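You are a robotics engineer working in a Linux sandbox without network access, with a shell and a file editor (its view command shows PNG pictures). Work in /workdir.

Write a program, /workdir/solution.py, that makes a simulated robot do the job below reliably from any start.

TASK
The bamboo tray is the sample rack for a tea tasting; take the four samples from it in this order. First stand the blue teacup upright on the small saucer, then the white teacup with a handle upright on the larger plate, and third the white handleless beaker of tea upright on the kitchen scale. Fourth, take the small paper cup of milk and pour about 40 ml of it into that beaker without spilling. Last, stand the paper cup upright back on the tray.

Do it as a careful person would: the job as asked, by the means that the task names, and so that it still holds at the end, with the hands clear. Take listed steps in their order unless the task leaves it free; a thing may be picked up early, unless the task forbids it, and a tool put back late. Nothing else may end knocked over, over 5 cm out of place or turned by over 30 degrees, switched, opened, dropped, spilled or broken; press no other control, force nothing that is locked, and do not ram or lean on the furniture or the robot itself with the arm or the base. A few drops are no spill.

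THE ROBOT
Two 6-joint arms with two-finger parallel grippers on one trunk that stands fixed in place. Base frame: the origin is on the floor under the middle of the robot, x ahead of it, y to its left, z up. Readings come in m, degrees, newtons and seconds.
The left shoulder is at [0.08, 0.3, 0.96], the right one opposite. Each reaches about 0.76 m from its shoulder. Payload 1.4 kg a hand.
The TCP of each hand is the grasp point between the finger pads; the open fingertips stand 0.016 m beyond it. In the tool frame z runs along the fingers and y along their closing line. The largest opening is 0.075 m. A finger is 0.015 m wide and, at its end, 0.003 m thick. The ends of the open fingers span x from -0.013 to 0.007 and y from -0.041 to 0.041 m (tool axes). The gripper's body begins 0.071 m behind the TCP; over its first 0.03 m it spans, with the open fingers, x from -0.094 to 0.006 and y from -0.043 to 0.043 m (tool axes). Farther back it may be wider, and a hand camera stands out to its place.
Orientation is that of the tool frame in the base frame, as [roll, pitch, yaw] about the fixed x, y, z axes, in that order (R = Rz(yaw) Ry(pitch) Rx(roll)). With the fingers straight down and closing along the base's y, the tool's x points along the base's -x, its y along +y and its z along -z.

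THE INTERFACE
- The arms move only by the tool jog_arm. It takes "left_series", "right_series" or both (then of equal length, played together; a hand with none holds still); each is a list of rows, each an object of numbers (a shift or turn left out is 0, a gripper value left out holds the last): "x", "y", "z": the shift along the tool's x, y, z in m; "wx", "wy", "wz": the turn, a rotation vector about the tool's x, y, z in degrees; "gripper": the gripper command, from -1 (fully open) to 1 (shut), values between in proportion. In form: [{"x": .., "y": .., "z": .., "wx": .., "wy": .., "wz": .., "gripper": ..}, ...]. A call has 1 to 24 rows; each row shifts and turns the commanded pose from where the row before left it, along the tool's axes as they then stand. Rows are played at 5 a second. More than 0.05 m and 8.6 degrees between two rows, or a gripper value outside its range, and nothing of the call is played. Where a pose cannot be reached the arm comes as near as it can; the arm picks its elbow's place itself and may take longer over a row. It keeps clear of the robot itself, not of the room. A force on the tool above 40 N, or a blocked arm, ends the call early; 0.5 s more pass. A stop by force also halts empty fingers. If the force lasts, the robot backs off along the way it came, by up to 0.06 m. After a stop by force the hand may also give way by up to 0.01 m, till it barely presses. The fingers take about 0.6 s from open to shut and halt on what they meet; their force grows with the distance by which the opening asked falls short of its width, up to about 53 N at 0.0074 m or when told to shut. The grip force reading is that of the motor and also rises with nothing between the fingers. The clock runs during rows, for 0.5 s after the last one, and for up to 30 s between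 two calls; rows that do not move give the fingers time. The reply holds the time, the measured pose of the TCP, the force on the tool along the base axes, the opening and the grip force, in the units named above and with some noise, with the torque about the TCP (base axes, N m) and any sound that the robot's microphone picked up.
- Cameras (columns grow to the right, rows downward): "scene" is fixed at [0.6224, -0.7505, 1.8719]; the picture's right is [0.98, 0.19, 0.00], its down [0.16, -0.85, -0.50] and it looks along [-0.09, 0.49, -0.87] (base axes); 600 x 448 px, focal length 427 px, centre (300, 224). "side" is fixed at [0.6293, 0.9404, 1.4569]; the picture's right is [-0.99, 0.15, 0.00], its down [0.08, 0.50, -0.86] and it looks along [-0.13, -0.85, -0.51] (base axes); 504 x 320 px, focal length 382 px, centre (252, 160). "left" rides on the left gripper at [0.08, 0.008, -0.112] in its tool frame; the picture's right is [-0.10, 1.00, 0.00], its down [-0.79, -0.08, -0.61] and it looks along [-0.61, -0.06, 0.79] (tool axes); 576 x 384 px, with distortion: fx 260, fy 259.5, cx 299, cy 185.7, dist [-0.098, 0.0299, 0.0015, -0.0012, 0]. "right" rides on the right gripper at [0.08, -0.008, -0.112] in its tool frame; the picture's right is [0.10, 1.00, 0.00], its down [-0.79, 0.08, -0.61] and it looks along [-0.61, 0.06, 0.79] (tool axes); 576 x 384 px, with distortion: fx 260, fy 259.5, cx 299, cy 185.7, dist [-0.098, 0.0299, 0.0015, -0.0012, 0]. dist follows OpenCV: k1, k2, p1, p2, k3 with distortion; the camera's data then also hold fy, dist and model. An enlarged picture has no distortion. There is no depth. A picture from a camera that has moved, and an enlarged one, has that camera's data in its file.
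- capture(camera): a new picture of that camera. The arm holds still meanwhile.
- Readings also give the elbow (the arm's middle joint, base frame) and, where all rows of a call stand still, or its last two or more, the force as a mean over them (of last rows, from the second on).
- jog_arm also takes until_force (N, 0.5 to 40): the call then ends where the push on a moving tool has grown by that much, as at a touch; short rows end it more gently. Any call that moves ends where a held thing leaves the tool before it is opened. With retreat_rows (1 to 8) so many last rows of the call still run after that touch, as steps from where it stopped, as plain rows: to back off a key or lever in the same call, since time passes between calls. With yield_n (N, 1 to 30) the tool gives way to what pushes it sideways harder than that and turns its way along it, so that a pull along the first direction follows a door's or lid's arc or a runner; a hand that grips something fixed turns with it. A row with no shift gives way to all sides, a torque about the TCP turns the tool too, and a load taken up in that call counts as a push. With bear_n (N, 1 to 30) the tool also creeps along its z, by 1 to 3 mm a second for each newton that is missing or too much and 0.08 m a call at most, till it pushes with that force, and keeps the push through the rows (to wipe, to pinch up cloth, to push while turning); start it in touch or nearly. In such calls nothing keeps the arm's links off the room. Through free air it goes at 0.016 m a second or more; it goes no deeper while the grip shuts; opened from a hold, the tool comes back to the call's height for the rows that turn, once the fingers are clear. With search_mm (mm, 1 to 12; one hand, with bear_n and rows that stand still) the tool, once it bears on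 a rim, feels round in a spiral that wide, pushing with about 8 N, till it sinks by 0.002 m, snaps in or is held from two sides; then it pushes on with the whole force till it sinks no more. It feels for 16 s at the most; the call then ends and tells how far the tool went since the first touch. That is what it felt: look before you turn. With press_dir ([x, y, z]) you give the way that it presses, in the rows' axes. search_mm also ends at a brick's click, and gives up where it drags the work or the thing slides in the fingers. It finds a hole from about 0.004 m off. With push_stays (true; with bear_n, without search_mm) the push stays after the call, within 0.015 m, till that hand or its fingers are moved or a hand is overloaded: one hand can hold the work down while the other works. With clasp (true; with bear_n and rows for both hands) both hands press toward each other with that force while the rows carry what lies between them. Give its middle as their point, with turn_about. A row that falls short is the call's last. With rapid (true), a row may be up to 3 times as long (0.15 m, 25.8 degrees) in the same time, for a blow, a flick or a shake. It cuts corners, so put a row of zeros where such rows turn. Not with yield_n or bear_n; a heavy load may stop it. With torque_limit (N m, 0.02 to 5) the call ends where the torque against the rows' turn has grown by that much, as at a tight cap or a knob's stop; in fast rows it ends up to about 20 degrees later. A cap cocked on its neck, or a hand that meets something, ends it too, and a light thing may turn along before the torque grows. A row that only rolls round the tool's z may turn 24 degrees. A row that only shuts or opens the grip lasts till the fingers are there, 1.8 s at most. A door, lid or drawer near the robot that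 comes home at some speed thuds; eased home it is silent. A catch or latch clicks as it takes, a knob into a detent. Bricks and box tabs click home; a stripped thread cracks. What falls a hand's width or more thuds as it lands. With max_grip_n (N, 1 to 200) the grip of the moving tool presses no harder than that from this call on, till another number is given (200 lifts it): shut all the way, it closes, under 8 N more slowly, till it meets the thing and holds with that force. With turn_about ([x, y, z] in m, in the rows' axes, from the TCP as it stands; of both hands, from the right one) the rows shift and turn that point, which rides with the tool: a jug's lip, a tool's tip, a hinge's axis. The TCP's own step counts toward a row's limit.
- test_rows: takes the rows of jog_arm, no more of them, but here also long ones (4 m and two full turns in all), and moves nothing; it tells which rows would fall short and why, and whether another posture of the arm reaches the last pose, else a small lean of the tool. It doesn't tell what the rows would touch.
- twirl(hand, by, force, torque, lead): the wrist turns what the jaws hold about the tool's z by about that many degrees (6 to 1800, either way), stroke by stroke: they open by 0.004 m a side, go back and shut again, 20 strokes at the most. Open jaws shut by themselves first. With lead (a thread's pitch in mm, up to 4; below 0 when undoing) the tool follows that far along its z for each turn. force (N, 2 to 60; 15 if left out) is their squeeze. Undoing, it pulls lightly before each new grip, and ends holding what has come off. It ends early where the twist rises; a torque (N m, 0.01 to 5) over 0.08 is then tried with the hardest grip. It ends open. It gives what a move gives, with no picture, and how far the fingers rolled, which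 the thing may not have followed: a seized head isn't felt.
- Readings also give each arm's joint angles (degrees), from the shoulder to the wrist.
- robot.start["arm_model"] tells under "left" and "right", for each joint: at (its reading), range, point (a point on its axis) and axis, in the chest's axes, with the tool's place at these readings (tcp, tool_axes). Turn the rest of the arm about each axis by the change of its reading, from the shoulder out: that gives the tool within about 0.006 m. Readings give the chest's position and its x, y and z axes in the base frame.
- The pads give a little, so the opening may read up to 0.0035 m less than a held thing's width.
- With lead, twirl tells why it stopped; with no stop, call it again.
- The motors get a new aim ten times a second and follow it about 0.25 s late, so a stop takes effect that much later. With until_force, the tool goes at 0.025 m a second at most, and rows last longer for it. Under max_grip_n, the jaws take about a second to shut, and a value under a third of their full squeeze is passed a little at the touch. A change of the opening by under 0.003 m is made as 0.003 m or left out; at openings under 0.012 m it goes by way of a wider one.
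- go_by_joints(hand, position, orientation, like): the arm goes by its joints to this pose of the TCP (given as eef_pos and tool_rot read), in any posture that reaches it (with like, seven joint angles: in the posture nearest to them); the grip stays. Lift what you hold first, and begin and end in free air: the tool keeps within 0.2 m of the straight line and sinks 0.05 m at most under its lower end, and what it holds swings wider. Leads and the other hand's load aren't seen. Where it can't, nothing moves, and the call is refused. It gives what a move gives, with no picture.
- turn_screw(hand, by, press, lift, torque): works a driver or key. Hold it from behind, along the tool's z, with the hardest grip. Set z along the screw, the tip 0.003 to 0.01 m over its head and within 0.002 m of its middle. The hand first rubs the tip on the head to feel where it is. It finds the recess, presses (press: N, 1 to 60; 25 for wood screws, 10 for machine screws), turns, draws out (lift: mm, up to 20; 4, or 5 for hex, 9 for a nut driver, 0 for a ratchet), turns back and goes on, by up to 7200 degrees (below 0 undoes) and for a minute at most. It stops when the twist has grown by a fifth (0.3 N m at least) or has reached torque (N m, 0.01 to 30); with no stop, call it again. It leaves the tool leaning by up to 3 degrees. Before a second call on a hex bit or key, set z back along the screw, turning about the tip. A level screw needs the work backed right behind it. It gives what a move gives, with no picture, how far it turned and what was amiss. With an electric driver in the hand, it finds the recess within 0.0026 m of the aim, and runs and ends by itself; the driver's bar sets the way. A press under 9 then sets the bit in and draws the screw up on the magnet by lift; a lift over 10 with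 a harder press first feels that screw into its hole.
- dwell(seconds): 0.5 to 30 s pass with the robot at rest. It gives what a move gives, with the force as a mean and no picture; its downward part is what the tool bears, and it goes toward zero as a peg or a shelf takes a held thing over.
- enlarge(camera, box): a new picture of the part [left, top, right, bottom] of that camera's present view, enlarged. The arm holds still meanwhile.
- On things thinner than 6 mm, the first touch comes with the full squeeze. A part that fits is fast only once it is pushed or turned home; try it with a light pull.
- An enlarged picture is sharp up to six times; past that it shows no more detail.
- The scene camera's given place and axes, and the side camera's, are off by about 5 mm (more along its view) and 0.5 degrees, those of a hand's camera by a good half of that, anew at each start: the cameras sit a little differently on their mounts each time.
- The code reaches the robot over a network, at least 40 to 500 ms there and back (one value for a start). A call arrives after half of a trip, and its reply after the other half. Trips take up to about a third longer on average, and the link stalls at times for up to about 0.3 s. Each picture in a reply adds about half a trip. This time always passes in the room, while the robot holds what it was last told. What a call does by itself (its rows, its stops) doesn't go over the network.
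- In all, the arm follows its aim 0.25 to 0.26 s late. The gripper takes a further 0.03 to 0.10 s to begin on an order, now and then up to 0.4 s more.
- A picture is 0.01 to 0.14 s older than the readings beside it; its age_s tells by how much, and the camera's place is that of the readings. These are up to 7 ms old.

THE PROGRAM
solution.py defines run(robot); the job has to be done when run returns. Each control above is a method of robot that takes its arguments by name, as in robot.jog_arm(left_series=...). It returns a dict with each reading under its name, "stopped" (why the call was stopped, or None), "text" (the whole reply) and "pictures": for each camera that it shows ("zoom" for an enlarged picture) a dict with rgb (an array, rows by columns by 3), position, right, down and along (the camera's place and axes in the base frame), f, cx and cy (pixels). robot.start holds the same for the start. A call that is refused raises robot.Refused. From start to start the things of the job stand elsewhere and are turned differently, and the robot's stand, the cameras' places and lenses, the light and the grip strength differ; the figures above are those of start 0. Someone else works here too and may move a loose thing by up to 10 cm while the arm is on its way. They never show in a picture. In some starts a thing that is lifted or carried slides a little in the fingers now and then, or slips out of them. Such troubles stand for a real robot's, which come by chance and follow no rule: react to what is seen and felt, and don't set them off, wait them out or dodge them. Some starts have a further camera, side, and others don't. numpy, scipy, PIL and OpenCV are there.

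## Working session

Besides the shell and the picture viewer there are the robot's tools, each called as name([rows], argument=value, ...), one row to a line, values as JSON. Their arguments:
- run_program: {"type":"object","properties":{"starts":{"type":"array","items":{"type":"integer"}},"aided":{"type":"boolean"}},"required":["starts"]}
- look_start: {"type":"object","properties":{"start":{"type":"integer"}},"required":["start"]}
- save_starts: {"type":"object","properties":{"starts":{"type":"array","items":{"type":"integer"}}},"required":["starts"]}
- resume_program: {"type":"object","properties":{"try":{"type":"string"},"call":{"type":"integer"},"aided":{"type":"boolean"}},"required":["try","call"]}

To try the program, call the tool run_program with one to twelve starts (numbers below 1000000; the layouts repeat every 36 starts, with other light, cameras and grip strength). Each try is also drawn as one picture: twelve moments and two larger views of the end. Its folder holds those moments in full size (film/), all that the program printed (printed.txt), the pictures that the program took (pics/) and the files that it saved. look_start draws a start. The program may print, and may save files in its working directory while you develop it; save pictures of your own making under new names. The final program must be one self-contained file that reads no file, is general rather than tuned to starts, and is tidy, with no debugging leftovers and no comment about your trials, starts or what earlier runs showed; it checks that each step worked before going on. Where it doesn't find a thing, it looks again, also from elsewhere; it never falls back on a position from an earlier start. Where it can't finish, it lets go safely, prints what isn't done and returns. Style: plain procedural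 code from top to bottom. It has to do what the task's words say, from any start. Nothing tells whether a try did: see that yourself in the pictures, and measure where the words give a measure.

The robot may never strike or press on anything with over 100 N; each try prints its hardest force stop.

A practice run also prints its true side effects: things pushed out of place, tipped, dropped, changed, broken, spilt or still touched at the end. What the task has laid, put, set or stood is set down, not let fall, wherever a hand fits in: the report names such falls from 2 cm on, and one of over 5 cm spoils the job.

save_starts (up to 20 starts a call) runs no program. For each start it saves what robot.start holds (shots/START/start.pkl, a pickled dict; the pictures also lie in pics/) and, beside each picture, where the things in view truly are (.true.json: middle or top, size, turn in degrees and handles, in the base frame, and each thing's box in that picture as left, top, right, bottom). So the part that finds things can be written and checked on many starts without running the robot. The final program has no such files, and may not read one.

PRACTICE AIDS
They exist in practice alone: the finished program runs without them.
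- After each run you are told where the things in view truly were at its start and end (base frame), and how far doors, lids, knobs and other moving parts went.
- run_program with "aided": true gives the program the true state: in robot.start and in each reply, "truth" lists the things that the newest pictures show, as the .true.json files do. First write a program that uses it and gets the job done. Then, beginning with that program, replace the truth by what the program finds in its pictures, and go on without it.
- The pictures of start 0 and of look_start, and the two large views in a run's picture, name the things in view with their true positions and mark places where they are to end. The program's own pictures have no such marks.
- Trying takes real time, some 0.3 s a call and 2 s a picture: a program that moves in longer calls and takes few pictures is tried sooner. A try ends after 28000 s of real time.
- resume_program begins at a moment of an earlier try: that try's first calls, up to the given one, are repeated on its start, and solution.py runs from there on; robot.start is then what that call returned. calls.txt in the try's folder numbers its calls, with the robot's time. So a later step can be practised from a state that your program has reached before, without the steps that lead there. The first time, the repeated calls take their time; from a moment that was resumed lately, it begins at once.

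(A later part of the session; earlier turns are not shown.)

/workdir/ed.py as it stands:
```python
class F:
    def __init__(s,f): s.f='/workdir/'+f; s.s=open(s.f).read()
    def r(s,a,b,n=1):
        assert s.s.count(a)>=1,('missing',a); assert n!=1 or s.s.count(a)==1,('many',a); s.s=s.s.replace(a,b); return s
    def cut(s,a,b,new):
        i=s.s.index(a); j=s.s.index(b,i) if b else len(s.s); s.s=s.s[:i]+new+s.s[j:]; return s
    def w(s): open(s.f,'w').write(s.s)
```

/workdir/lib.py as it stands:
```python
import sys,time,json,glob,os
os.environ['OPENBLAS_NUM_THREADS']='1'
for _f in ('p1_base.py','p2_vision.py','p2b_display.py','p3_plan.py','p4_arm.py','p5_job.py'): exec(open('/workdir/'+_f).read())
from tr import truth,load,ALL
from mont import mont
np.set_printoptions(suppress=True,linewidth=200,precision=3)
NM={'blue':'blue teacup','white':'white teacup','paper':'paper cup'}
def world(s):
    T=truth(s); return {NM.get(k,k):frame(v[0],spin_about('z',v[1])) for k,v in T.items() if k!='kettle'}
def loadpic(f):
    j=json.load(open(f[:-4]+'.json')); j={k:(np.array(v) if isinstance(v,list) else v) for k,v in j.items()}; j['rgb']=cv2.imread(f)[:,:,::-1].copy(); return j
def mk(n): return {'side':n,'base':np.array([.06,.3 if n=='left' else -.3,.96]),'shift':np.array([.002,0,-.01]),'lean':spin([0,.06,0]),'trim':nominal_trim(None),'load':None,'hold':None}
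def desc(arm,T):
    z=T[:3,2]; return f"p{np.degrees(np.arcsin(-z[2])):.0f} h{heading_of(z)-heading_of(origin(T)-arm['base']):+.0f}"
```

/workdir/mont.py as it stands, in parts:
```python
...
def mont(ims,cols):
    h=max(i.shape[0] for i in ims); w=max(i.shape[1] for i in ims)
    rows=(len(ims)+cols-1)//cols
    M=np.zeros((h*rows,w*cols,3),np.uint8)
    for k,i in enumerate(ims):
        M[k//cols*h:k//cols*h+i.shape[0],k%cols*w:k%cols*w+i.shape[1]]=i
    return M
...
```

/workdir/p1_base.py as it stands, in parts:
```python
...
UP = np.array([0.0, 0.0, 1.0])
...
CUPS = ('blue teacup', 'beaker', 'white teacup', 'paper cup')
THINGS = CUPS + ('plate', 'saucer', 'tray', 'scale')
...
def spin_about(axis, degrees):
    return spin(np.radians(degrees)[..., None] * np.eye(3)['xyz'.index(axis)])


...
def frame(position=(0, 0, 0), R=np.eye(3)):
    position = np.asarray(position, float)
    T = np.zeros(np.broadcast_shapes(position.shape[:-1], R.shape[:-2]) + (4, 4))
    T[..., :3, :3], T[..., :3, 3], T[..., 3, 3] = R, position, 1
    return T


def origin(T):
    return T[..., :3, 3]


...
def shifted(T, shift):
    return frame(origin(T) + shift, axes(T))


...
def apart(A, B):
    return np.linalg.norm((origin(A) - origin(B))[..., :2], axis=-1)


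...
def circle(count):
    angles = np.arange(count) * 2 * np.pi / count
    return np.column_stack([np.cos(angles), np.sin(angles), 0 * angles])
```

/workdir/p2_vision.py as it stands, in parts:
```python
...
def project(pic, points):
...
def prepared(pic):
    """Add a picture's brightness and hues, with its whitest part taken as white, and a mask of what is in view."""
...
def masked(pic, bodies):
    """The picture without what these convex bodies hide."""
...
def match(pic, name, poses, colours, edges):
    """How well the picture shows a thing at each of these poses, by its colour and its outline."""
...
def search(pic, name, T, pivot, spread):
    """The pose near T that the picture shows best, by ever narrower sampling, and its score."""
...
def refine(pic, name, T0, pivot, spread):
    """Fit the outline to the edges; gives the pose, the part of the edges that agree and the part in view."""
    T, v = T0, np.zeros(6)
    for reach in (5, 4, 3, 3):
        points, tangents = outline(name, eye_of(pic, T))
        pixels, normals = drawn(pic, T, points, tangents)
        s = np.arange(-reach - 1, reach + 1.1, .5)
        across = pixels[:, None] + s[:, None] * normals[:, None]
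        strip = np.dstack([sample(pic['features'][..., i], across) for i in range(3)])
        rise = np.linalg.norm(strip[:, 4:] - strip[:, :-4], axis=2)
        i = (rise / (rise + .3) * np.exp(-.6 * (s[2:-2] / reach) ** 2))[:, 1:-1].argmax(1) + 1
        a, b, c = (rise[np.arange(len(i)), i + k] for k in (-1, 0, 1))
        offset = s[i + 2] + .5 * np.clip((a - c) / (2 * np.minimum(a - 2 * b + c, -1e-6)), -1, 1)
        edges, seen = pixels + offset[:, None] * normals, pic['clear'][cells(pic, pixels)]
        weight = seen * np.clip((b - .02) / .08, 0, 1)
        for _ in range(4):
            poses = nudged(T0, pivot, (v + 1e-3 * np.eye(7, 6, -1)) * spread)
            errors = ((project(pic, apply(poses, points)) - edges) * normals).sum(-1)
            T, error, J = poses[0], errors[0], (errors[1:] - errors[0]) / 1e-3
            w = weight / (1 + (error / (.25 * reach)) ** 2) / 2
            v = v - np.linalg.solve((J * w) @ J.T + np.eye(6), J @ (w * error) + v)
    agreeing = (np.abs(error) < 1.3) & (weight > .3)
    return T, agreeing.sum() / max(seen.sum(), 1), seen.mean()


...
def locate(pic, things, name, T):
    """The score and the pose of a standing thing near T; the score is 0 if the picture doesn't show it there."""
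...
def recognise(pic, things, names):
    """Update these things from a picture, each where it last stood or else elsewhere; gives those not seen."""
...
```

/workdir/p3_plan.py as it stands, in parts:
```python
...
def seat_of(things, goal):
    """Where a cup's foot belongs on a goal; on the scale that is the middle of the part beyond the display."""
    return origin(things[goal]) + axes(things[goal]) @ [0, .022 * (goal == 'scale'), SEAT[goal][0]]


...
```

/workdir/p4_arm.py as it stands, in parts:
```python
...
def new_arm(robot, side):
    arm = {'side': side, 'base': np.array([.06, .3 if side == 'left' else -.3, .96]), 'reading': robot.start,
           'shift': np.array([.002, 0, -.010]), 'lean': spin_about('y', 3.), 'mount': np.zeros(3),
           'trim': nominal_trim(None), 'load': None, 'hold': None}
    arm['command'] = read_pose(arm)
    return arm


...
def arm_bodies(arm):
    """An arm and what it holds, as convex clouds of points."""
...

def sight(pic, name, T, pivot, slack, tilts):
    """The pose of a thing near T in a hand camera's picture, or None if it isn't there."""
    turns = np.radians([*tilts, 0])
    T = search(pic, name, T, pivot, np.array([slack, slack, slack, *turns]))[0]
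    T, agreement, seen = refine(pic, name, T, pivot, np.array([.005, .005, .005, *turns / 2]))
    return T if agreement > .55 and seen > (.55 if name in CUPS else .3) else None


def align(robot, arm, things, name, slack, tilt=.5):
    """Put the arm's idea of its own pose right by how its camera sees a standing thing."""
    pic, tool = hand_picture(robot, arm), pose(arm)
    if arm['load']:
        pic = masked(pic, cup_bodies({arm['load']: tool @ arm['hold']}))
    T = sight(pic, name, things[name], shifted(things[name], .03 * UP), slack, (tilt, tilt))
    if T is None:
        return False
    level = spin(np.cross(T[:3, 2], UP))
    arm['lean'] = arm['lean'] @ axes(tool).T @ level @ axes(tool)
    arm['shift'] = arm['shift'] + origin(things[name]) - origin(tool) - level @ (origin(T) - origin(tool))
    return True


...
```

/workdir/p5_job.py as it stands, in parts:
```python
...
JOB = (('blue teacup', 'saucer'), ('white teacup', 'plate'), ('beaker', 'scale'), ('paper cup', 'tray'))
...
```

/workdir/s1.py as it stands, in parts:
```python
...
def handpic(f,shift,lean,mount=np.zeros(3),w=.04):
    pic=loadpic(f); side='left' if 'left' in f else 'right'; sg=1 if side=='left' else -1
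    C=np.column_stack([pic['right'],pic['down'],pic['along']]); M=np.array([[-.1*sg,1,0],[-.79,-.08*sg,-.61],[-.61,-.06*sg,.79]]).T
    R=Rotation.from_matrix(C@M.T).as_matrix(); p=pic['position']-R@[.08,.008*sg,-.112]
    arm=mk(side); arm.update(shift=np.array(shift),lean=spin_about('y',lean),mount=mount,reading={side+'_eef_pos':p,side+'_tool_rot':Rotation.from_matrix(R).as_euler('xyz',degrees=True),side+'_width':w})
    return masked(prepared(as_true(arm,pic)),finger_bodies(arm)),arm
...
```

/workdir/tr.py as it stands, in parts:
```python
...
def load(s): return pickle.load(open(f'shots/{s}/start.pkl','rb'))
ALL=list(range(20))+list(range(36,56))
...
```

View /workdir/v/a.png

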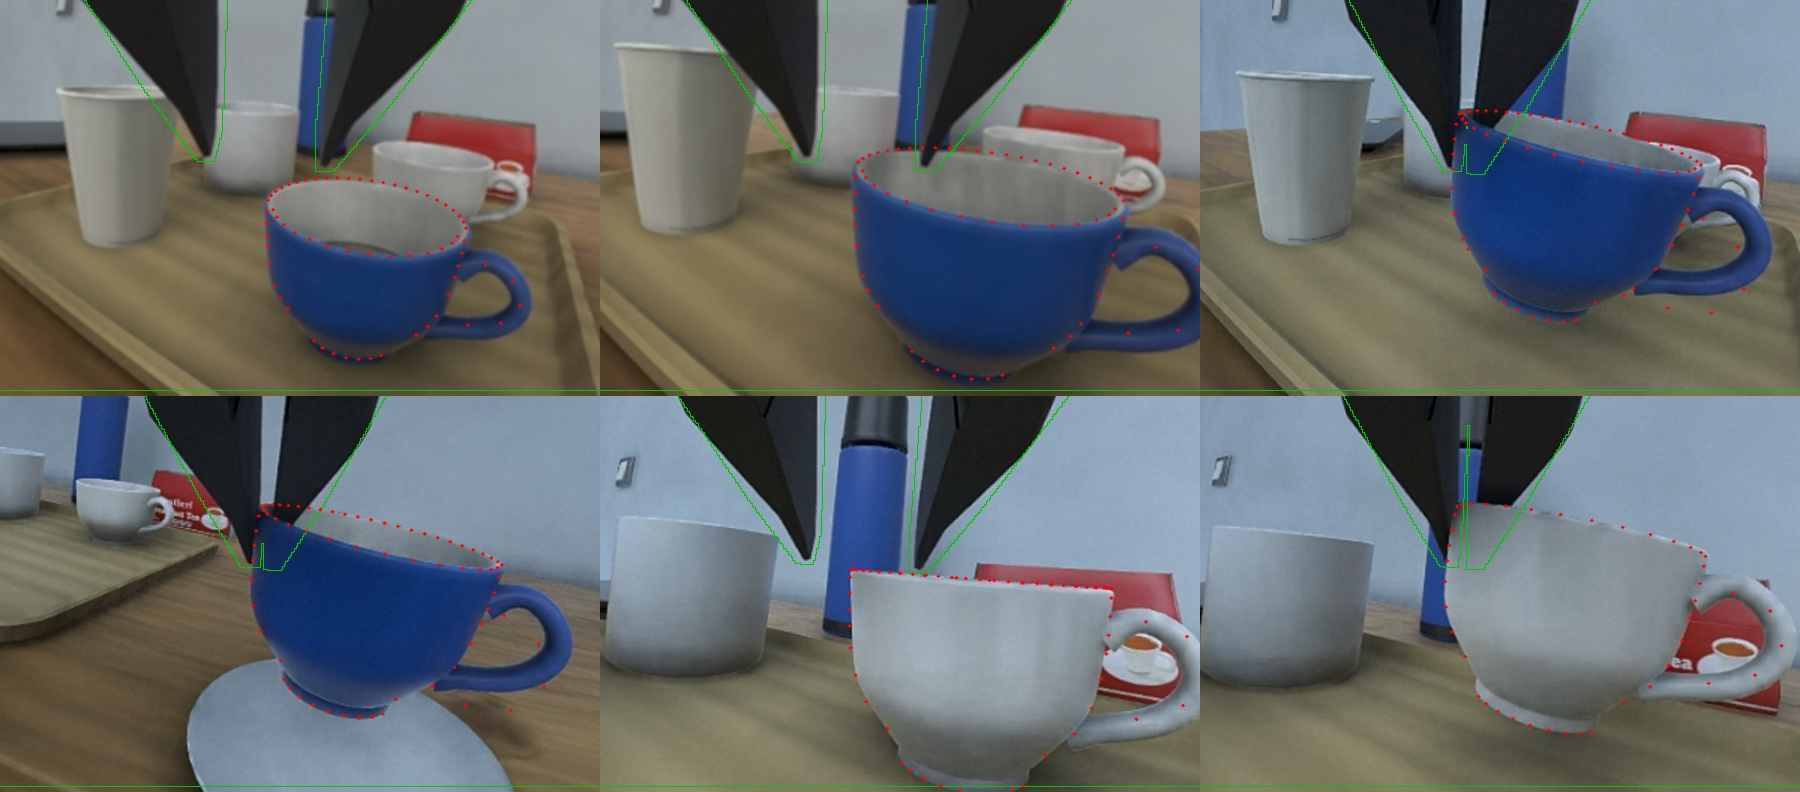

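```bash
cd /workdir
python3 - <<'E'
from ed import F
F('p2_vision.py').r("""    agreeing = (np.abs(error) < 1.3) & (weight > .3)
""","""    tolerance = max(1.3, .001 * pic['f'] / np.linalg.norm(origin(T) - pic['position']))
    agreeing = (np.abs(error) < tolerance) & (weight > .3)
""").w()
F('p4_arm.py').cut("def sight(","def align(",'''def sight(pic, name, T, pivot, slack, tilts):
    """The pose of a thing near T in a hand camera's picture, or None; a rim's two edges are easily mistaken."""
    turns, fits = np.radians([*tilts, 0]), []
    for rise in slack * np.array([0, -1, 1, -2, 2]):
        guess, score = search(pic, name, shifted(T, rise * UP), pivot, np.array([slack, slack, slack / 3, *turns]))
        guess, agreement, seen = refine(pic, name, guess, pivot, np.array([.005, .005, .005, *turns / 2]))
        fits.append(((agreement + score / 2) * (agreement > .6 and seen > .3), guess))
    score, T = max(fits, key=lambda fit: fit[0])
    return T if score else None


''').r("np.array([.002, 0, -.010]), 'lean': spin_about('y', 3.)","np.array([.002, 0, -.005]), 'lean': spin_about('y', 2.)").w()
E
cat > s2.py <<'E'
from s1 import *
import re
_refine=refine; L=[]
def refine(*a):
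    r=_refine(*a); L.append(r); return r
import lib; lib.refine=refine
for s in (0,1,2,4,5,8,12,13):
  W=world(s); done=set()
  for l in open(f'runs/011_start{s}/printed.txt'):
    m=re.match(r'\[(\d+) .*sight ov\d+ (.*?) d ',l)
    if not m or m[2] in done or m[2] not in CUPS: continue
    done.add(m[2]); name=m[2]
    f=[f for f in glob.glob(f'runs/011_start{s}/pics/{int(m[1]):03d}_*.png')][0]
    pic,arm=handpic(f,[.002,0,-.005],2.); T=W[name]; L.clear(); t0=time.time()
    F=sight(pic,name,T,shifted(T,.03*UP),.012,(2,2))
    print(s,name[:5],None if F is None else ((origin(F)-origin(T))*1000).round(),' '.join(f'{(r[0][2,3]-T[2,3])*1000:.0f}:{r[1]:.2f}' for r in L),round(time.time()-t0,1))
E
python3 s2.py
```

```text
Traceback (most recent call last):
  File "/workdir/s2.py", line 13, in <module>
    f=[f for f in glob.glob(f'runs/011_start{s}/pics/{int(m[1]):03d}_*.png')][0]
      ~~~~~~~~~~~~~~~~~~~~~~~~~~~~~~~~~~~~~~~~~~~~~~~~~~~~~~~~~~~~~~~~~~~~~~~^^^
IndexError: list index out of range
```

```bash
cd /workdir && ls runs/011_start2/pics | grep png | tr '\n' ' '; grep -n "capture\|enlarge" runs/011_start2/calls.txt | head -30 | tr '\n' ' '
```

```text
000_left.png 000_right.png 000_scene.png 000_side.png 005_left.png 014_right.png 019_scene.png 020_zoom.png 026_scene.png 027_right.png 032_right.png 041_right.png 047_scene.png 048_right.png 049_right.png 065_scene.png 066_zoom.png 071_scene.png 072_right.png 076_right.png 087_right.png 093_scene.png 094_right.png 112_scene.png 117_scene.png 118_left.png 122_scene.png 127_scene.png 128_left.png 132_scene.png 137_scene.png 138_left.png 142_scene.png 146_scene.png 147_left.png 151_scene.png 155_scene.png 156_left.png 160_scene.png 164_scene.png 165_left.png 169_scene.png 173_scene.png 174_left.png 178_scene.png 182_scene.png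 183_left.png 187_scene.png 191_scene.png 192_left.png 196_scene.png 4:4 7.2 s capture 11:11 19.8 s capture 15:15 25.2 s capture 16:16 29.6 s enlarge 20:20 38.3 s capture 21:21 38.6 s capture 26:26 43.4 s capture 33:33 51.5 s capture 38:38 59.8 s capture 39:39 60.1 s capture 40:40 60.6 s capture 53:53 77.3 s capture 54:54 78.8 s enlarge 58:58 88.9 s capture 59:59 89.3 s capture 63:63 92.8 s capture 72:72 102.7 s capture 77:77 111.1 s capture 78:78 111.5 s capture 93:93 132.8 s capture 97:97 142.7 s capture 98:98 143.1 s capture 102:102 150.0 s capture 106:106 159.7 s capture 107:107 160.2 s capture 111:111 167.2 s capture 115:115 177.0 s capture 116:116 177.4 s capture 120:120 184.4 s capture 124:124 194.1 s capture 
```

```bash
cd /workdir && python3 - <<'E'
from ed import F
F('s2.py').r("""    f=[f for f in glob.glob(f'runs/011_start{s}/pics/{int(m[1]):03d}_*.png')][0]
""","""    calls=[int(c.split()[0]) for c in open(f'runs/011_start{s}/calls.txt') if 'capture' in c or 'enlarge' in c]
    f=[f for f in sorted(glob.glob(f'runs/011_start{s}/pics/*.png')) if '/000_' not in f][calls.index(int(m[1]))]
""").w()
E
python3 s2.py
```

```text
0 blue  [1. 9. 7.] 7:0.75 5:0.56 7:0.76 -8:0.51 32:0.46 0.6
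0 white [-1.  7. 12.] 12:0.88 5:0.51 12:0.86 -22:0.13 12:0.86 0.6
0 beake [-1. -4.  6.] 6:0.89 1:0.47 6:0.89 -18:0.47 21:0.46 0.8
0 paper [-6. -2. 11.] 11:0.95 -8:0.55 10:0.88 -19:0.36 11:0.95 1.0
1 blue  [ 6.  4. -9.] -9:0.78 -9:0.79 -4:0.57 -10:0.77 10:0.38 0.9
1 white [ 1.  2. -6.] -6:0.93 -6:0.93 12:0.49 -6:0.93 12:0.51 0.9
1 beake [-3.  5. -8.] -8:0.89 -8:0.91 5:0.46 -18:0.56 15:0.40 1.0
1 paper [18. -0. -8.] -8:0.73 -8:0.71 13:0.49 -10:0.57 23:0.54 1.0
2 blue  [  6.  -0. -16.] -12:0.77 -15:0.77 -1:0.54 -16:0.80 22:0.40 0.8
2 white [  0.  -5. -10.] -10:0.92 -10:0.92 6:0.67 -12:0.75 10:0.26 0.9
2 beake [ -5.  -2. -15.] 9:0.39 -15:0.95 9:0.36 -15:0.95 12:0.38 1.1
4 blue  [ 1. -1.  6.] 6:0.75 -2:0.56 7:0.73 -5:0.46 23:0.36 0.8
4 white [-4. -1.  8.] 8:0.93 6:0.67 8:0.93 -21:0.25 28:0.52 0.9
4 beake [ -5.   4. -17.] 3:0.47 -17:0.88 3:0.53 -17:0.88 20:0.38 1.0
4 paper [-5. 12. -9.] -9:0.88 -9:0.89 9:0.59 -9:0.88 9:0.60 0.8
5 blue  [ 2.  7. -3.] -3:0.79 -3:0.79 -2:0.80 -8:0.74 17:0.42 0.6
5 white [-3.  5.  1.] 1:0.93 1:0.93 1:0.89 -19:0.23 18:0.56 0.5
5 beake [ 0. -1. -5.] -5:0.90 -5:0.90 17:0.52 -5:0.89 21:0.48 0.7
5 paper [-2.  3. -2.] -2:0.88 -2:0.88 17:0.61 -19:0.54 17:0.59 0.8
8 blue  [-1.  1.  0.] 0:0.82 -1:0.79 1:0.84 -13:0.44 18:0.38 0.6
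8 white [-6.  2.  2.] 2:0.90 1:0.76 2:0.90 -16:0.24 18:0.54 0.6
8 beake [ 3.  1. -8.] -8:0.87 -8:0.84 13:0.43 -8:0.83 13:0.38 0.8
8 paper [-1.  6.  3.] 3:0.99 3:0.99 3:0.99 -22:0.48 23:0.47 0.7
12 blue  [  7.  -5. -10.] -7:0.75 -7:0.70 4:0.53 -10:0.80 25:0.47 0.6
12 white [-3. -6. -7.] -7:0.94 -7:0.94 14:0.59 -7:0.96 14:0.64 0.6
12 beake [-1.  8. -2.] -2:0.85 -2:0.86 18:0.37 -2:0.79 19:0.37 0.6
12 paper [-0. 11.  6.] 6:0.97 6:0.97 6:0.97 -23:0.50 28:0.57 0.7
13 blue  [  1.  -5. -17.] -16:0.62 -17:0.70 14:0.44 -17:0.66 13:0.54 0.4
13 white [ -2.  -4. -15.] -1:0.45 -15:0.90 3:0.53 -15:0.88 8:0.15 0.7
13 beake [ 1. 12. -9.] 4:0.56 -9:0.85 5:0.55 -17:0.58 18:0.46 0.6
13 paper [ 2. 12. -4.] -4:0.88 -4:0.88 3:0.58 -24:0.51 23:0.46 0.7
```

```bash
cd /workdir && grep "survey" runs/011_start5/printed.txt | cut -c1-200; python3 - <<'E'
from lib import *
ims=[]
for s in (0,1,4,5,8,12,13):
    f=sorted(glob.glob(f'runs/011_start{s}/pics/*_scene.png'))[-1]; pic=loadpic(f); W=world(s)
    u=project(pic,origin(W['plate'])+.03*UP).astype(int); ims.append(cv2.resize(pic['rgb'][u[1]-45:u[1]+45,max(u[0]-50,0):max(u[0]-50,0)+100,::-1],None,fx=4,fy=4,interpolation=cv2.INTER_CUBIC))
cv2.imwrite('v/a.png',mont(ims,4))
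E
```

```text
[15 23s] survey ov1 lost [] blue [12  4] beake[13  4] white[14  4] paper[12  4] plate[13  8] sauce[15 13] tray[13  6] scale[14  5]
[60 78s] survey ov8 lost [] beake[13  5] white[14  4] paper[12  4] plate[13  8] sauce[16 15] tray[13  6] scale[14  5] blue [13  7]
[101 132s] survey ov14 lost ['white teacup'] beake[13  5] paper[12  4] plate[13  9] sauce[16 15] tray[13  6] scale[14  5] blue [13  6] white[14  1]
[102 132s] survey ov15 lost ['white teacup'] beake[13  5] paper[12  4] plate[13  9] sauce[16 15] tray[13  6] scale[14  5] blue [13  6] white[14  1]
[103 132s] survey ov16 lost [] beake[13  5] paper[12  4] plate[13  9] sauce[16 15] tray[13  6] scale[14  5] blue [13  6] white[4 8]
[142 184s] survey ov21 lost ['white teacup'] paper[12  4] plate[13  9] sauce[16 15] tray[13  6] scale[14  5] blue [13  6] white[4 8] beake[13  3]
[143 184s] survey ov22 lost ['white teacup'] paper[12  4] plate[13  9] sauce[16 15] tray[13  6] scale[14  5] blue [13  6] white[4 8] beake[13  3]
[144 184s] survey ov23 lost [] paper[12  4] plate[13  9] sauce[16 15] tray[13  6] scale[14  5] blue [13  6] white[4 8] beake[13  3]
[283 355s] survey ov32 lost ['white teacup'] plate[13  9] sauce[16 15] tray[13  6] scale[14  5] blue [13  6] white[4 8] beake[13  3] paper[14  6]
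[284 355s] survey ov33 lost [] plate[13  9] sauce[16 15] tray[13  6] scale[14  5] blue [13  6] white[14 67] beake[13  3] paper[14  6]
[292 373s] survey ov34 lost ['white teacup'] plate[13  8] sauce[16 15] tray[13  6] scale[14  5] blue [13  6] white[14 67] beake[13  3] paper[14  6]
[293 373s] survey ov35 lost ['white teacup'] plate[13  8] sauce[16 15] tray[13  6] scale[14  5] blue [13  6] white[14 67] beake[13  3] paper[14  6]
[294 373s] survey ov36 lost [] plate[13  8] sauce[16 15] tray[13  6] scale[14  5] blue [13  6] white[4 8] beake[13  3] paper[14  6]
```

View /workdir/v/a.png

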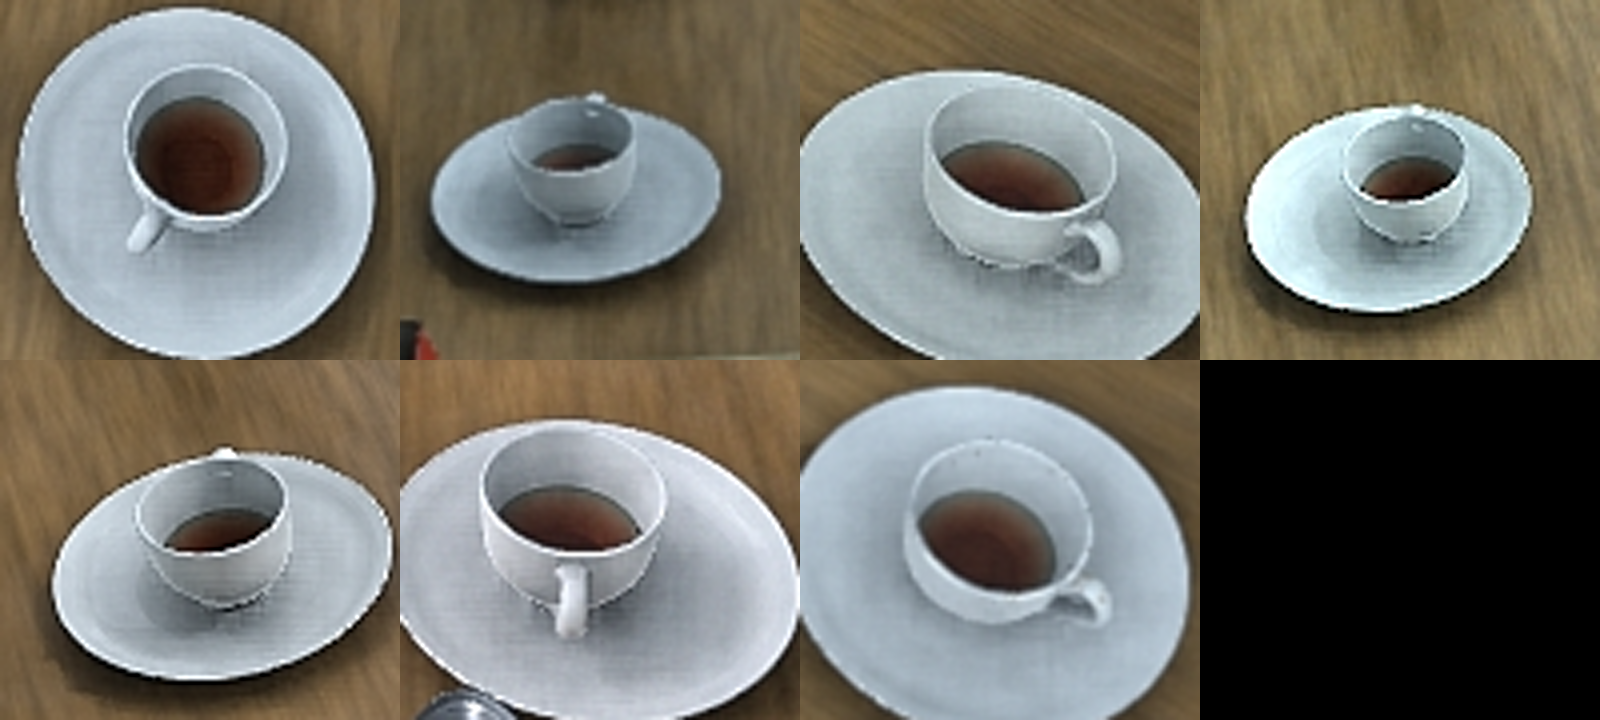

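```bash
cd /workdir && cat > s3.py <<'E'
from lib import *
def probe(pic,name,T):
    spread=np.array([.008,.008,.001,0,0,0]); T1,score=search(pic,name,T,T,spread); T1,q,seen=refine(pic,name,T1,T1,spread+[0,0,.008,0,0,0]); return f'{score:.2f}/{q:.2f}'
for s in (0,1,4,5,8,12,13):
    fs=sorted(glob.glob(f'runs/011_start{s}/pics/*_scene.png')); first=prepared(loadpic(fs[1])); last=prepared(loadpic(fs[-1])); th={}
    recognise(first,th,THINGS); t0=dict(th); out=[]
    for name,goal in JOB:
        seat=frame(seat_of(th,goal)); 
        # best of a few offsets
        c=[locate(last,th,name,shifted(seat,[dx,0,0])) for dx in (0,-.015,-.03)]; T=max(c,key=lambda c:c[0])[1] if max(c[0] for c in c) else seat
        out.append(f"{name[:5]} +{probe(last,name,T)} -{probe(first,name,T)} -{probe(last,name,t0[name])}")
    print(s,' | '.join(out))
E
python3 s3.py
```

```text
0 blue  +0.98/0.81 -0.33/0.32 -0.12/0.29 | white +1.15/0.81 -0.59/0.16 -0.06/0.14 | beake +1.27/0.95 -0.09/0.27 -0.25/0.34 | paper +1.17/0.92 -0.23/0.42 -0.48/0.36
1 blue  +1.18/0.79 -0.20/0.30 -0.22/0.41 | white +0.94/0.67 -0.71/0.19 -0.38/0.33 | beake +1.31/0.92 -0.17/0.25 -0.06/0.21 | paper +1.10/0.87 -0.37/0.31 -0.14/0.20
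4 blue  +1.24/0.86 -0.33/0.36 -0.11/0.11 | white +1.00/0.75 -0.69/0.16 -0.13/0.23 | beake +1.01/0.89 -0.17/0.05 -0.61/0.41 | paper +1.15/0.88 -0.29/0.33 -0.15/0.23
5 blue  +1.20/0.79 -0.34/0.46 -0.24/0.33 | white +0.96/0.57 -0.73/0.21 -0.31/0.26 | beake +1.36/0.99 -0.23/0.45 -0.14/0.15 | paper +1.10/0.95 -0.44/0.28 -0.02/0.24
8 blue  +1.16/0.87 -0.27/0.43 -0.27/0.39 | white +0.97/0.69 -0.71/0.18 -0.16/0.20 | beake +1.29/0.95 -0.07/0.19 -0.10/0.03 | paper +1.11/0.93 -0.35/0.34 -0.06/0.08
12 blue  +1.24/0.92 -0.37/0.26 -0.11/0.17 | white +0.98/0.67 -0.69/0.16 -0.15/0.25 | beake +1.11/0.95 -0.15/0.21 -0.37/0.25 | paper +1.17/0.89 -0.31/0.23 -0.37/0.36
13 blue  +1.09/0.89 -0.32/0.25 -0.11/0.14 | white +0.96/0.83 -0.60/0.15 -0.19/0.37 | beake +1.24/0.86 -0.16/0.16 -0.52/0.19 | paper +1.18/0.90 -0.22/0.10 -0.13/0.14
```

```bash
cd /workdir && cat > tdet.py <<'E'
from lib import *
import lib
cam=sys.argv[1]; starts=[int(a) for a in sys.argv[2:]] or ALL
LOG=[]
_r=refine; _s=search
def refine(*a):
    r=_r(*a); LOG[-1]+=[r[1],r[2],r[0]]; return r
def search(pic,name,*a):
    r=_s(pic,name,*a); LOG.append([name,r[1]]); return r
lib.refine=refine; lib.search=search
good={};bad={}
for s in starts:
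    st=load(s); W=world(s)
    if cam not in st['pictures']: continue
    arms=[]
    for side in('left','right'):
        a=mk(side); a['reading']=st; arms.append(a)
    pic=masked(prepared(st['pictures'][cam]),[b for a in arms for b in arm_bodies(a)]); th={}; LOG.clear()
    lost=recognise(pic,th,THINGS)
    wrong=[n for n in th if apart(th[n],W[n])>.04]
    if lost or wrong: print(s,'lost',lost,'wrong',wrong)
    for name,sc,q,seen,T in LOG:
        m=sc+q-.45-(.2 if name=='tray' else .4)*seen; d=apart(T,W[name])
        if seen>.35 and d>.05 and min(apart(T,W[n]) for n in W if n in THINGS and (n in CUPS)==(name in CUPS))>.03: bad.setdefault(name,[]).append((round(m,2),round(q,2),s))
    for name in th:
        c=[(round(sc+q-.45-(.2 if name=='tray' else .4)*seen,2),round(q,2),s) for n,sc,q,seen,T in LOG if n==name and apart(T,W[name])<.035]
        if c: good.setdefault(name,[]).append(max(c))
f=lambda L:' '.join(f'{m}/{q}({s})' for m,q,s in L)
for n in THINGS: print(n[:5],'good',f(sorted(good.get(n,[]))[:3]),'| bad',f(sorted(bad.get(n,[]))[::-1][:3]))
E
(python3 tdet.py scene > v/scene.txt 2>&1 &) ; python3 tdet.py side > v/side.txt 2>&1; sleep 5; cat v/scene.txt; cat v/side.txt
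```

```text
0 lost ['blue teacup'] wrong ['white teacup']
1 lost ['saucer'] wrong ['blue teacup', 'white teacup']
2 lost ['blue teacup'] wrong ['white teacup']
3 lost ['blue teacup'] wrong ['white teacup', 'plate', 'saucer']
4 lost ['blue teacup'] wrong []
6 lost ['blue teacup'] wrong ['white teacup']
7 lost ['blue teacup', 'paper cup', 'plate'] wrong ['white teacup']
8 lost ['blue teacup', 'paper cup'] wrong ['white teacup']
9 lost ['blue teacup'] wrong ['white teacup']
10 lost ['blue teacup', 'white teacup'] wrong []
11 lost ['blue teacup', 'white teacup'] wrong []
12 lost ['paper cup'] wrong ['blue teacup', 'white teacup']
13 lost ['blue teacup', 'white teacup'] wrong []
14 lost ['blue teacup', 'white teacup', 'saucer'] wrong ['tray']
15 lost ['white teacup'] wrong ['blue teacup', 'tray']
16 lost ['blue teacup', 'paper cup'] wrong ['white teacup']
17 lost ['blue teacup'] wrong ['saucer']
18 lost ['white teacup'] wrong ['blue teacup', 'paper cup', 'plate']
19 lost ['saucer'] wrong ['blue teacup', 'white teacup']
36 lost ['blue teacup', 'paper cup'] wrong ['white teacup']
37 lost ['blue teacup', 'paper cup'] wrong ['white teacup']
38 lost ['blue teacup'] wrong ['white teacup']
39 lost ['blue teacup', 'white teacup'] wrong []
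40 lost ['blue teacup'] wrong []
41 lost ['plate'] wrong ['blue teacup', 'white teacup']
42 lost ['blue teacup', 'white teacup'] wrong ['scale']
43 lost ['plate'] wrong []
44 lost ['paper cup'] wrong ['blue teacup', 'white teacup']
45 lost ['blue teacup', 'paper cup'] wrong ['white teacup']
46 lost [] wrong ['blue teacup', 'white teacup']
47 lost ['blue teacup', 'white teacup'] wrong []
48 lost ['plate'] wrong ['blue teacup', 'white teacup']
49 lost ['blue teacup'] wrong ['white teacup']
50 lost ['blue teacup'] wrong ['white teacup', 'saucer']
51 lost ['blue teacup'] wrong []
53 lost ['blue teacup', 'paper cup'] wrong ['white teacup', 'tray']
54 lost ['blue teacup', 'paper cup'] wrong ['white teacup']
55 lost ['blue teacup'] wrong ['white teacup']
blue  good 0.83/0.7(43) 1.07/0.89(52) 1.12/0.75(5) | bad 0.9/0.75(48) 0.89/0.75(48) 0.88/0.76(48)
beake good 1.11/0.82(16) 1.16/0.89(11) 1.16/0.92(48) | bad 0.95/0.79(1) 0.93/0.73(3) 0.9/0.68(3)
white good 1.06/0.86(40) 1.12/0.92(52) 1.13/0.94(0) | bad 1.03/0.86(19) 1.01/0.81(1) 0.94/0.78(2)
paper good 0.78/0.65(13) 0.85/0.67(18) 0.89/0.7(38) | bad 0.85/0.65(51) 0.84/0.71(15) 0.83/0.75(51)
plate good 1.02/0.85(44) 1.13/0.88(13) 1.16/1.0(38) | bad 1.04/0.92(3) 0.85/0.8(18) 0.52/0.52(41)
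sauce good 0.77/0.77(55) 0.77/0.78(17) 0.8/0.73(48) | bad 1.09/0.97(18) 1.08/0.92(36) 0.98/0.93(3)
tray good 0.92/0.75(6) 0.93/0.72(37) 1.02/0.73(44) | bad 1.12/0.82(41) 1.09/0.9(17) 1.05/0.92(17)
scale good 1.08/0.9(8) 1.08/0.92(10) 1.09/0.96(44) | bad 0.83/0.71(14) 0.82/0.78(41) 0.76/0.65(14)
```

```bash
cd /workdir && sleep 20; cat v/scene.txt
```

```text
blue  good 1.12/0.79(52) 1.16/0.79(38) 1.17/0.8(1) | bad 0.9/0.7(54) 0.84/0.66(18) 0.83/0.72(2)
beake good 1.12/0.78(39) 1.13/0.78(44) 1.17/0.79(8) | bad 0.74/0.55(52) 0.69/0.49(0) 0.67/0.52(38)
white good 1.14/0.85(37) 1.2/0.87(1) 1.2/0.89(44) | bad 1.07/0.78(13) 1.06/0.77(18) 1.05/0.75(54)
paper good 0.77/0.66(42) 0.9/0.63(6) 0.95/0.69(52) | bad 0.84/0.72(40) 0.73/0.64(52) 0.73/0.64(17)
plate good 1.0/0.65(6) 1.09/0.67(2) 1.4/1.0(1) | bad 0.45/0.41(54) 0.29/0.44(13) 0.28/0.32(18)
sauce good 1.03/0.76(47) 1.15/0.91(14) 1.17/0.72(6) | bad 0.58/0.58(54) 0.56/0.52(54) 0.53/0.48(14)
tray good 1.17/0.96(4) 1.19/0.95(42) 1.24/0.94(46) | bad 0.98/0.76(16) 0.96/0.83(47) 0.96/0.78(11)
scale good 1.2/0.92(4) 1.21/0.96(12) 1.24/0.96(14) | bad 0.57/0.6(44) 0.52/0.56(37) 0.46/0.54(39)
```

```bash
cd /workdir && grep -H "TRUTH MOVED" runs/011_start*/printed.txt | grep -v "tea bag" | sed 's/runs.011_start//; s/.printed.txt//' | head -20; grep -h "stays" runs/011_start*/printed.txt | awk '{k=$4; if($5=="teacup"||$5=="cup"){r=$6;q=$7;s=$8}else{r=$5;q=$6;s=$7}; printf "%s:%s,%s,%s ", substr(k,1,3),substr(r,1,1),substr(q,3),substr(s,3)} END{print ""}'; grep -h "hold" runs/011_start8/printed.txt | tail -10 | cut -c1-150; python3 - <<'E'
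from lib import *
st=load(0); pic=st['pictures']['scene']; im=pic['rgb'][:,:,::-1].copy(); im=cv2.resize(im,None,fx=2,fy=2)
for x in (.30,.33,.36):
    for u in project(pic,np.array([[x,y,.91] for y in np.arange(-.6,.7,.05)])): cv2.circle(im,tuple((u*2+.5).astype(int)),2,(0,0,255),-1)
cv2.imwrite('v/a.png',im[150:,100:1100])
E
```

```text
blu:T,.92,.88 sau:T,.00,.65 whi:T,.92,.88 pla:T,.00,.77 bea:T,.97,.92 sca:T,.00,.83 pap:T,.90,.81 bea:T,.95,.85 tra:T,.00,.85 blu:T,.87,.77 sau:T,.00,.71 whi:T,.98,.70 pla:T,.86,.75 bea:T,.95,.52 bea:T,.95,.52 bea:T,.95,.51 sca:T,.00,.79 pap:T,.91,.93 bea:T,.98,.88 tra:T,.00,.75 blu:T,.97,.92 sau:T,.00,.73 whi:T,.92,.94 pla:T,.00,.81 bea:T,.96,.92 sca:T,.00,.50 pap:T,.96,.84 bea:T,.98,.66 tra:T,.00,.78 blu:T,.92,.61 sau:T,.00,.48 whi:T,.94,.56 whi:T,.91,.56 pla:T,.00,.54 bea:T,.98,.90 sca:T,.00,.83 pap:T,.81,.58 bea:T,.90,.70 tra:T,.94,.85 blu:T,.77,.85 sau:T,.91,.71 whi:T,.98,.72 pla:T,.75,.75 bea:T,.94,.48 bea:T,.95,.51 bea:T,.92,.49 bea:T,.97,.49 bea:T,.97,.48 bea:T,.89,.49 bea:T,.92,.49 bea:T,.94,.48 bea:T,.91,.48 blu:T,.78,.89 blu:T,.81,.87 sau:T,.97,.71 whi:T,.96,.89 pla:T,.00,.56 bea:T,.96,.95 bea:T,.96,.95 bea:T,.97,.95 sca:T,.00,.88 pap:T,.80,.72 bea:T,.95,.86 tra:T,.85,.82 blu:T,.83,.89 sau:T,.00,.60 whi:T,.98,.69 pla:T,.00,.71 bea:T,.79,.47 sca:T,.00,.75 pap:T,.96,.92 bea:T,.96,.93 bea:T,.99,.93 tra:T,.00,.80 whi:F,.59,.64 blu:T,.86,.92 sau:T,.00,.65 whi:T,.96,.87 pla:T,.00,.73 bea:T,.82,.55 sca:T,.00,.87 pap:T,.91,.94 bea:T,.99,.00 bea:T,.99,.00 bea:T,.99,.00 bea:T,.99,.00 bea:T,.00,.00 bea:T,.00,.00 bea:T,.93,.00 tra:T,.00,.90 
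[127 161s]  hold l room 58 p[ 406  575 1014] pitch 46 lag[ -9  -5 -24] r[-2.1  4.5 -0.3] w6.1 cup[429 541 946] tilt 0.5 true[438 527 944] 1
[153 193s]  hold l room 51 p[ 437  180 1034] pitch 46 lag[-1  3 -8] r[0.9 1.2 0.3] w6.4 cup[442 205 948] tilt 5.7 true[446 207 945] 5
[166 210s]  hold l room 54 p[ 498  455 1080] pitch 36 lag[ -2   1 -14] r[-0.4  2.3  0.1] w4.5 cup[522 447 994] tilt 38.0 true[503 464 973] 36
[192 242s]  hold l room 47 p[ 494  448 1081] pitch 39 lag[ -3  -2 -16] r[-0.6  2.3 -0. ] w4.5 cup[515 439 992] tilt 35.0 true[499 456 974] 35
[218 274s]  hold l room 43 p[ 504  459 1083] pitch 41 lag[ -2   0 -16] r[-0.6  2.2  0.2] w4.2 cup[527 452 993] tilt 35.8 true[508 466 974] 36
[245 309s]  hold l room 36 p[ 496  452 1082] pitch 43 lag[ -2   0 -14] r[-0.2  2.1 -0.1] w3.8 cup[518 441 993] tilt 36.0 true[502 459 975] 36
[277 349s]  hold l room 32 p[ 494  454 1080] pitch 45 lag[ -2   0 -13] r[-0.4  2.1  0. ] w3.8 cup[513 439 989] tilt 35.9 true[499 458 971] 36
[306 387s]  hold l room 31 p[ 494  453 1084] pitch 45 lag[ -2   0 -12] r[-0.1  1.8 -0.2] w3.2 cup[520 441 991] tilt 36.9 true[503 458 974] 37
[335 425s]  hold l room 20 p[ 483  449 1086] pitch 47 lag[-1  0 -7] r[0.3 1.1 0.1] w3.2 cup[504 432 992] tilt 36.4 true[495 452 975] 38
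[362 461s]  hold l room 13 p[ 482  106 1037] pitch 65 lag[-4  1  2] r[ 0.  -0.3  0.2] w2.6 cup[502 131 939] tilt 2.2 true[507 127 936] 3
```

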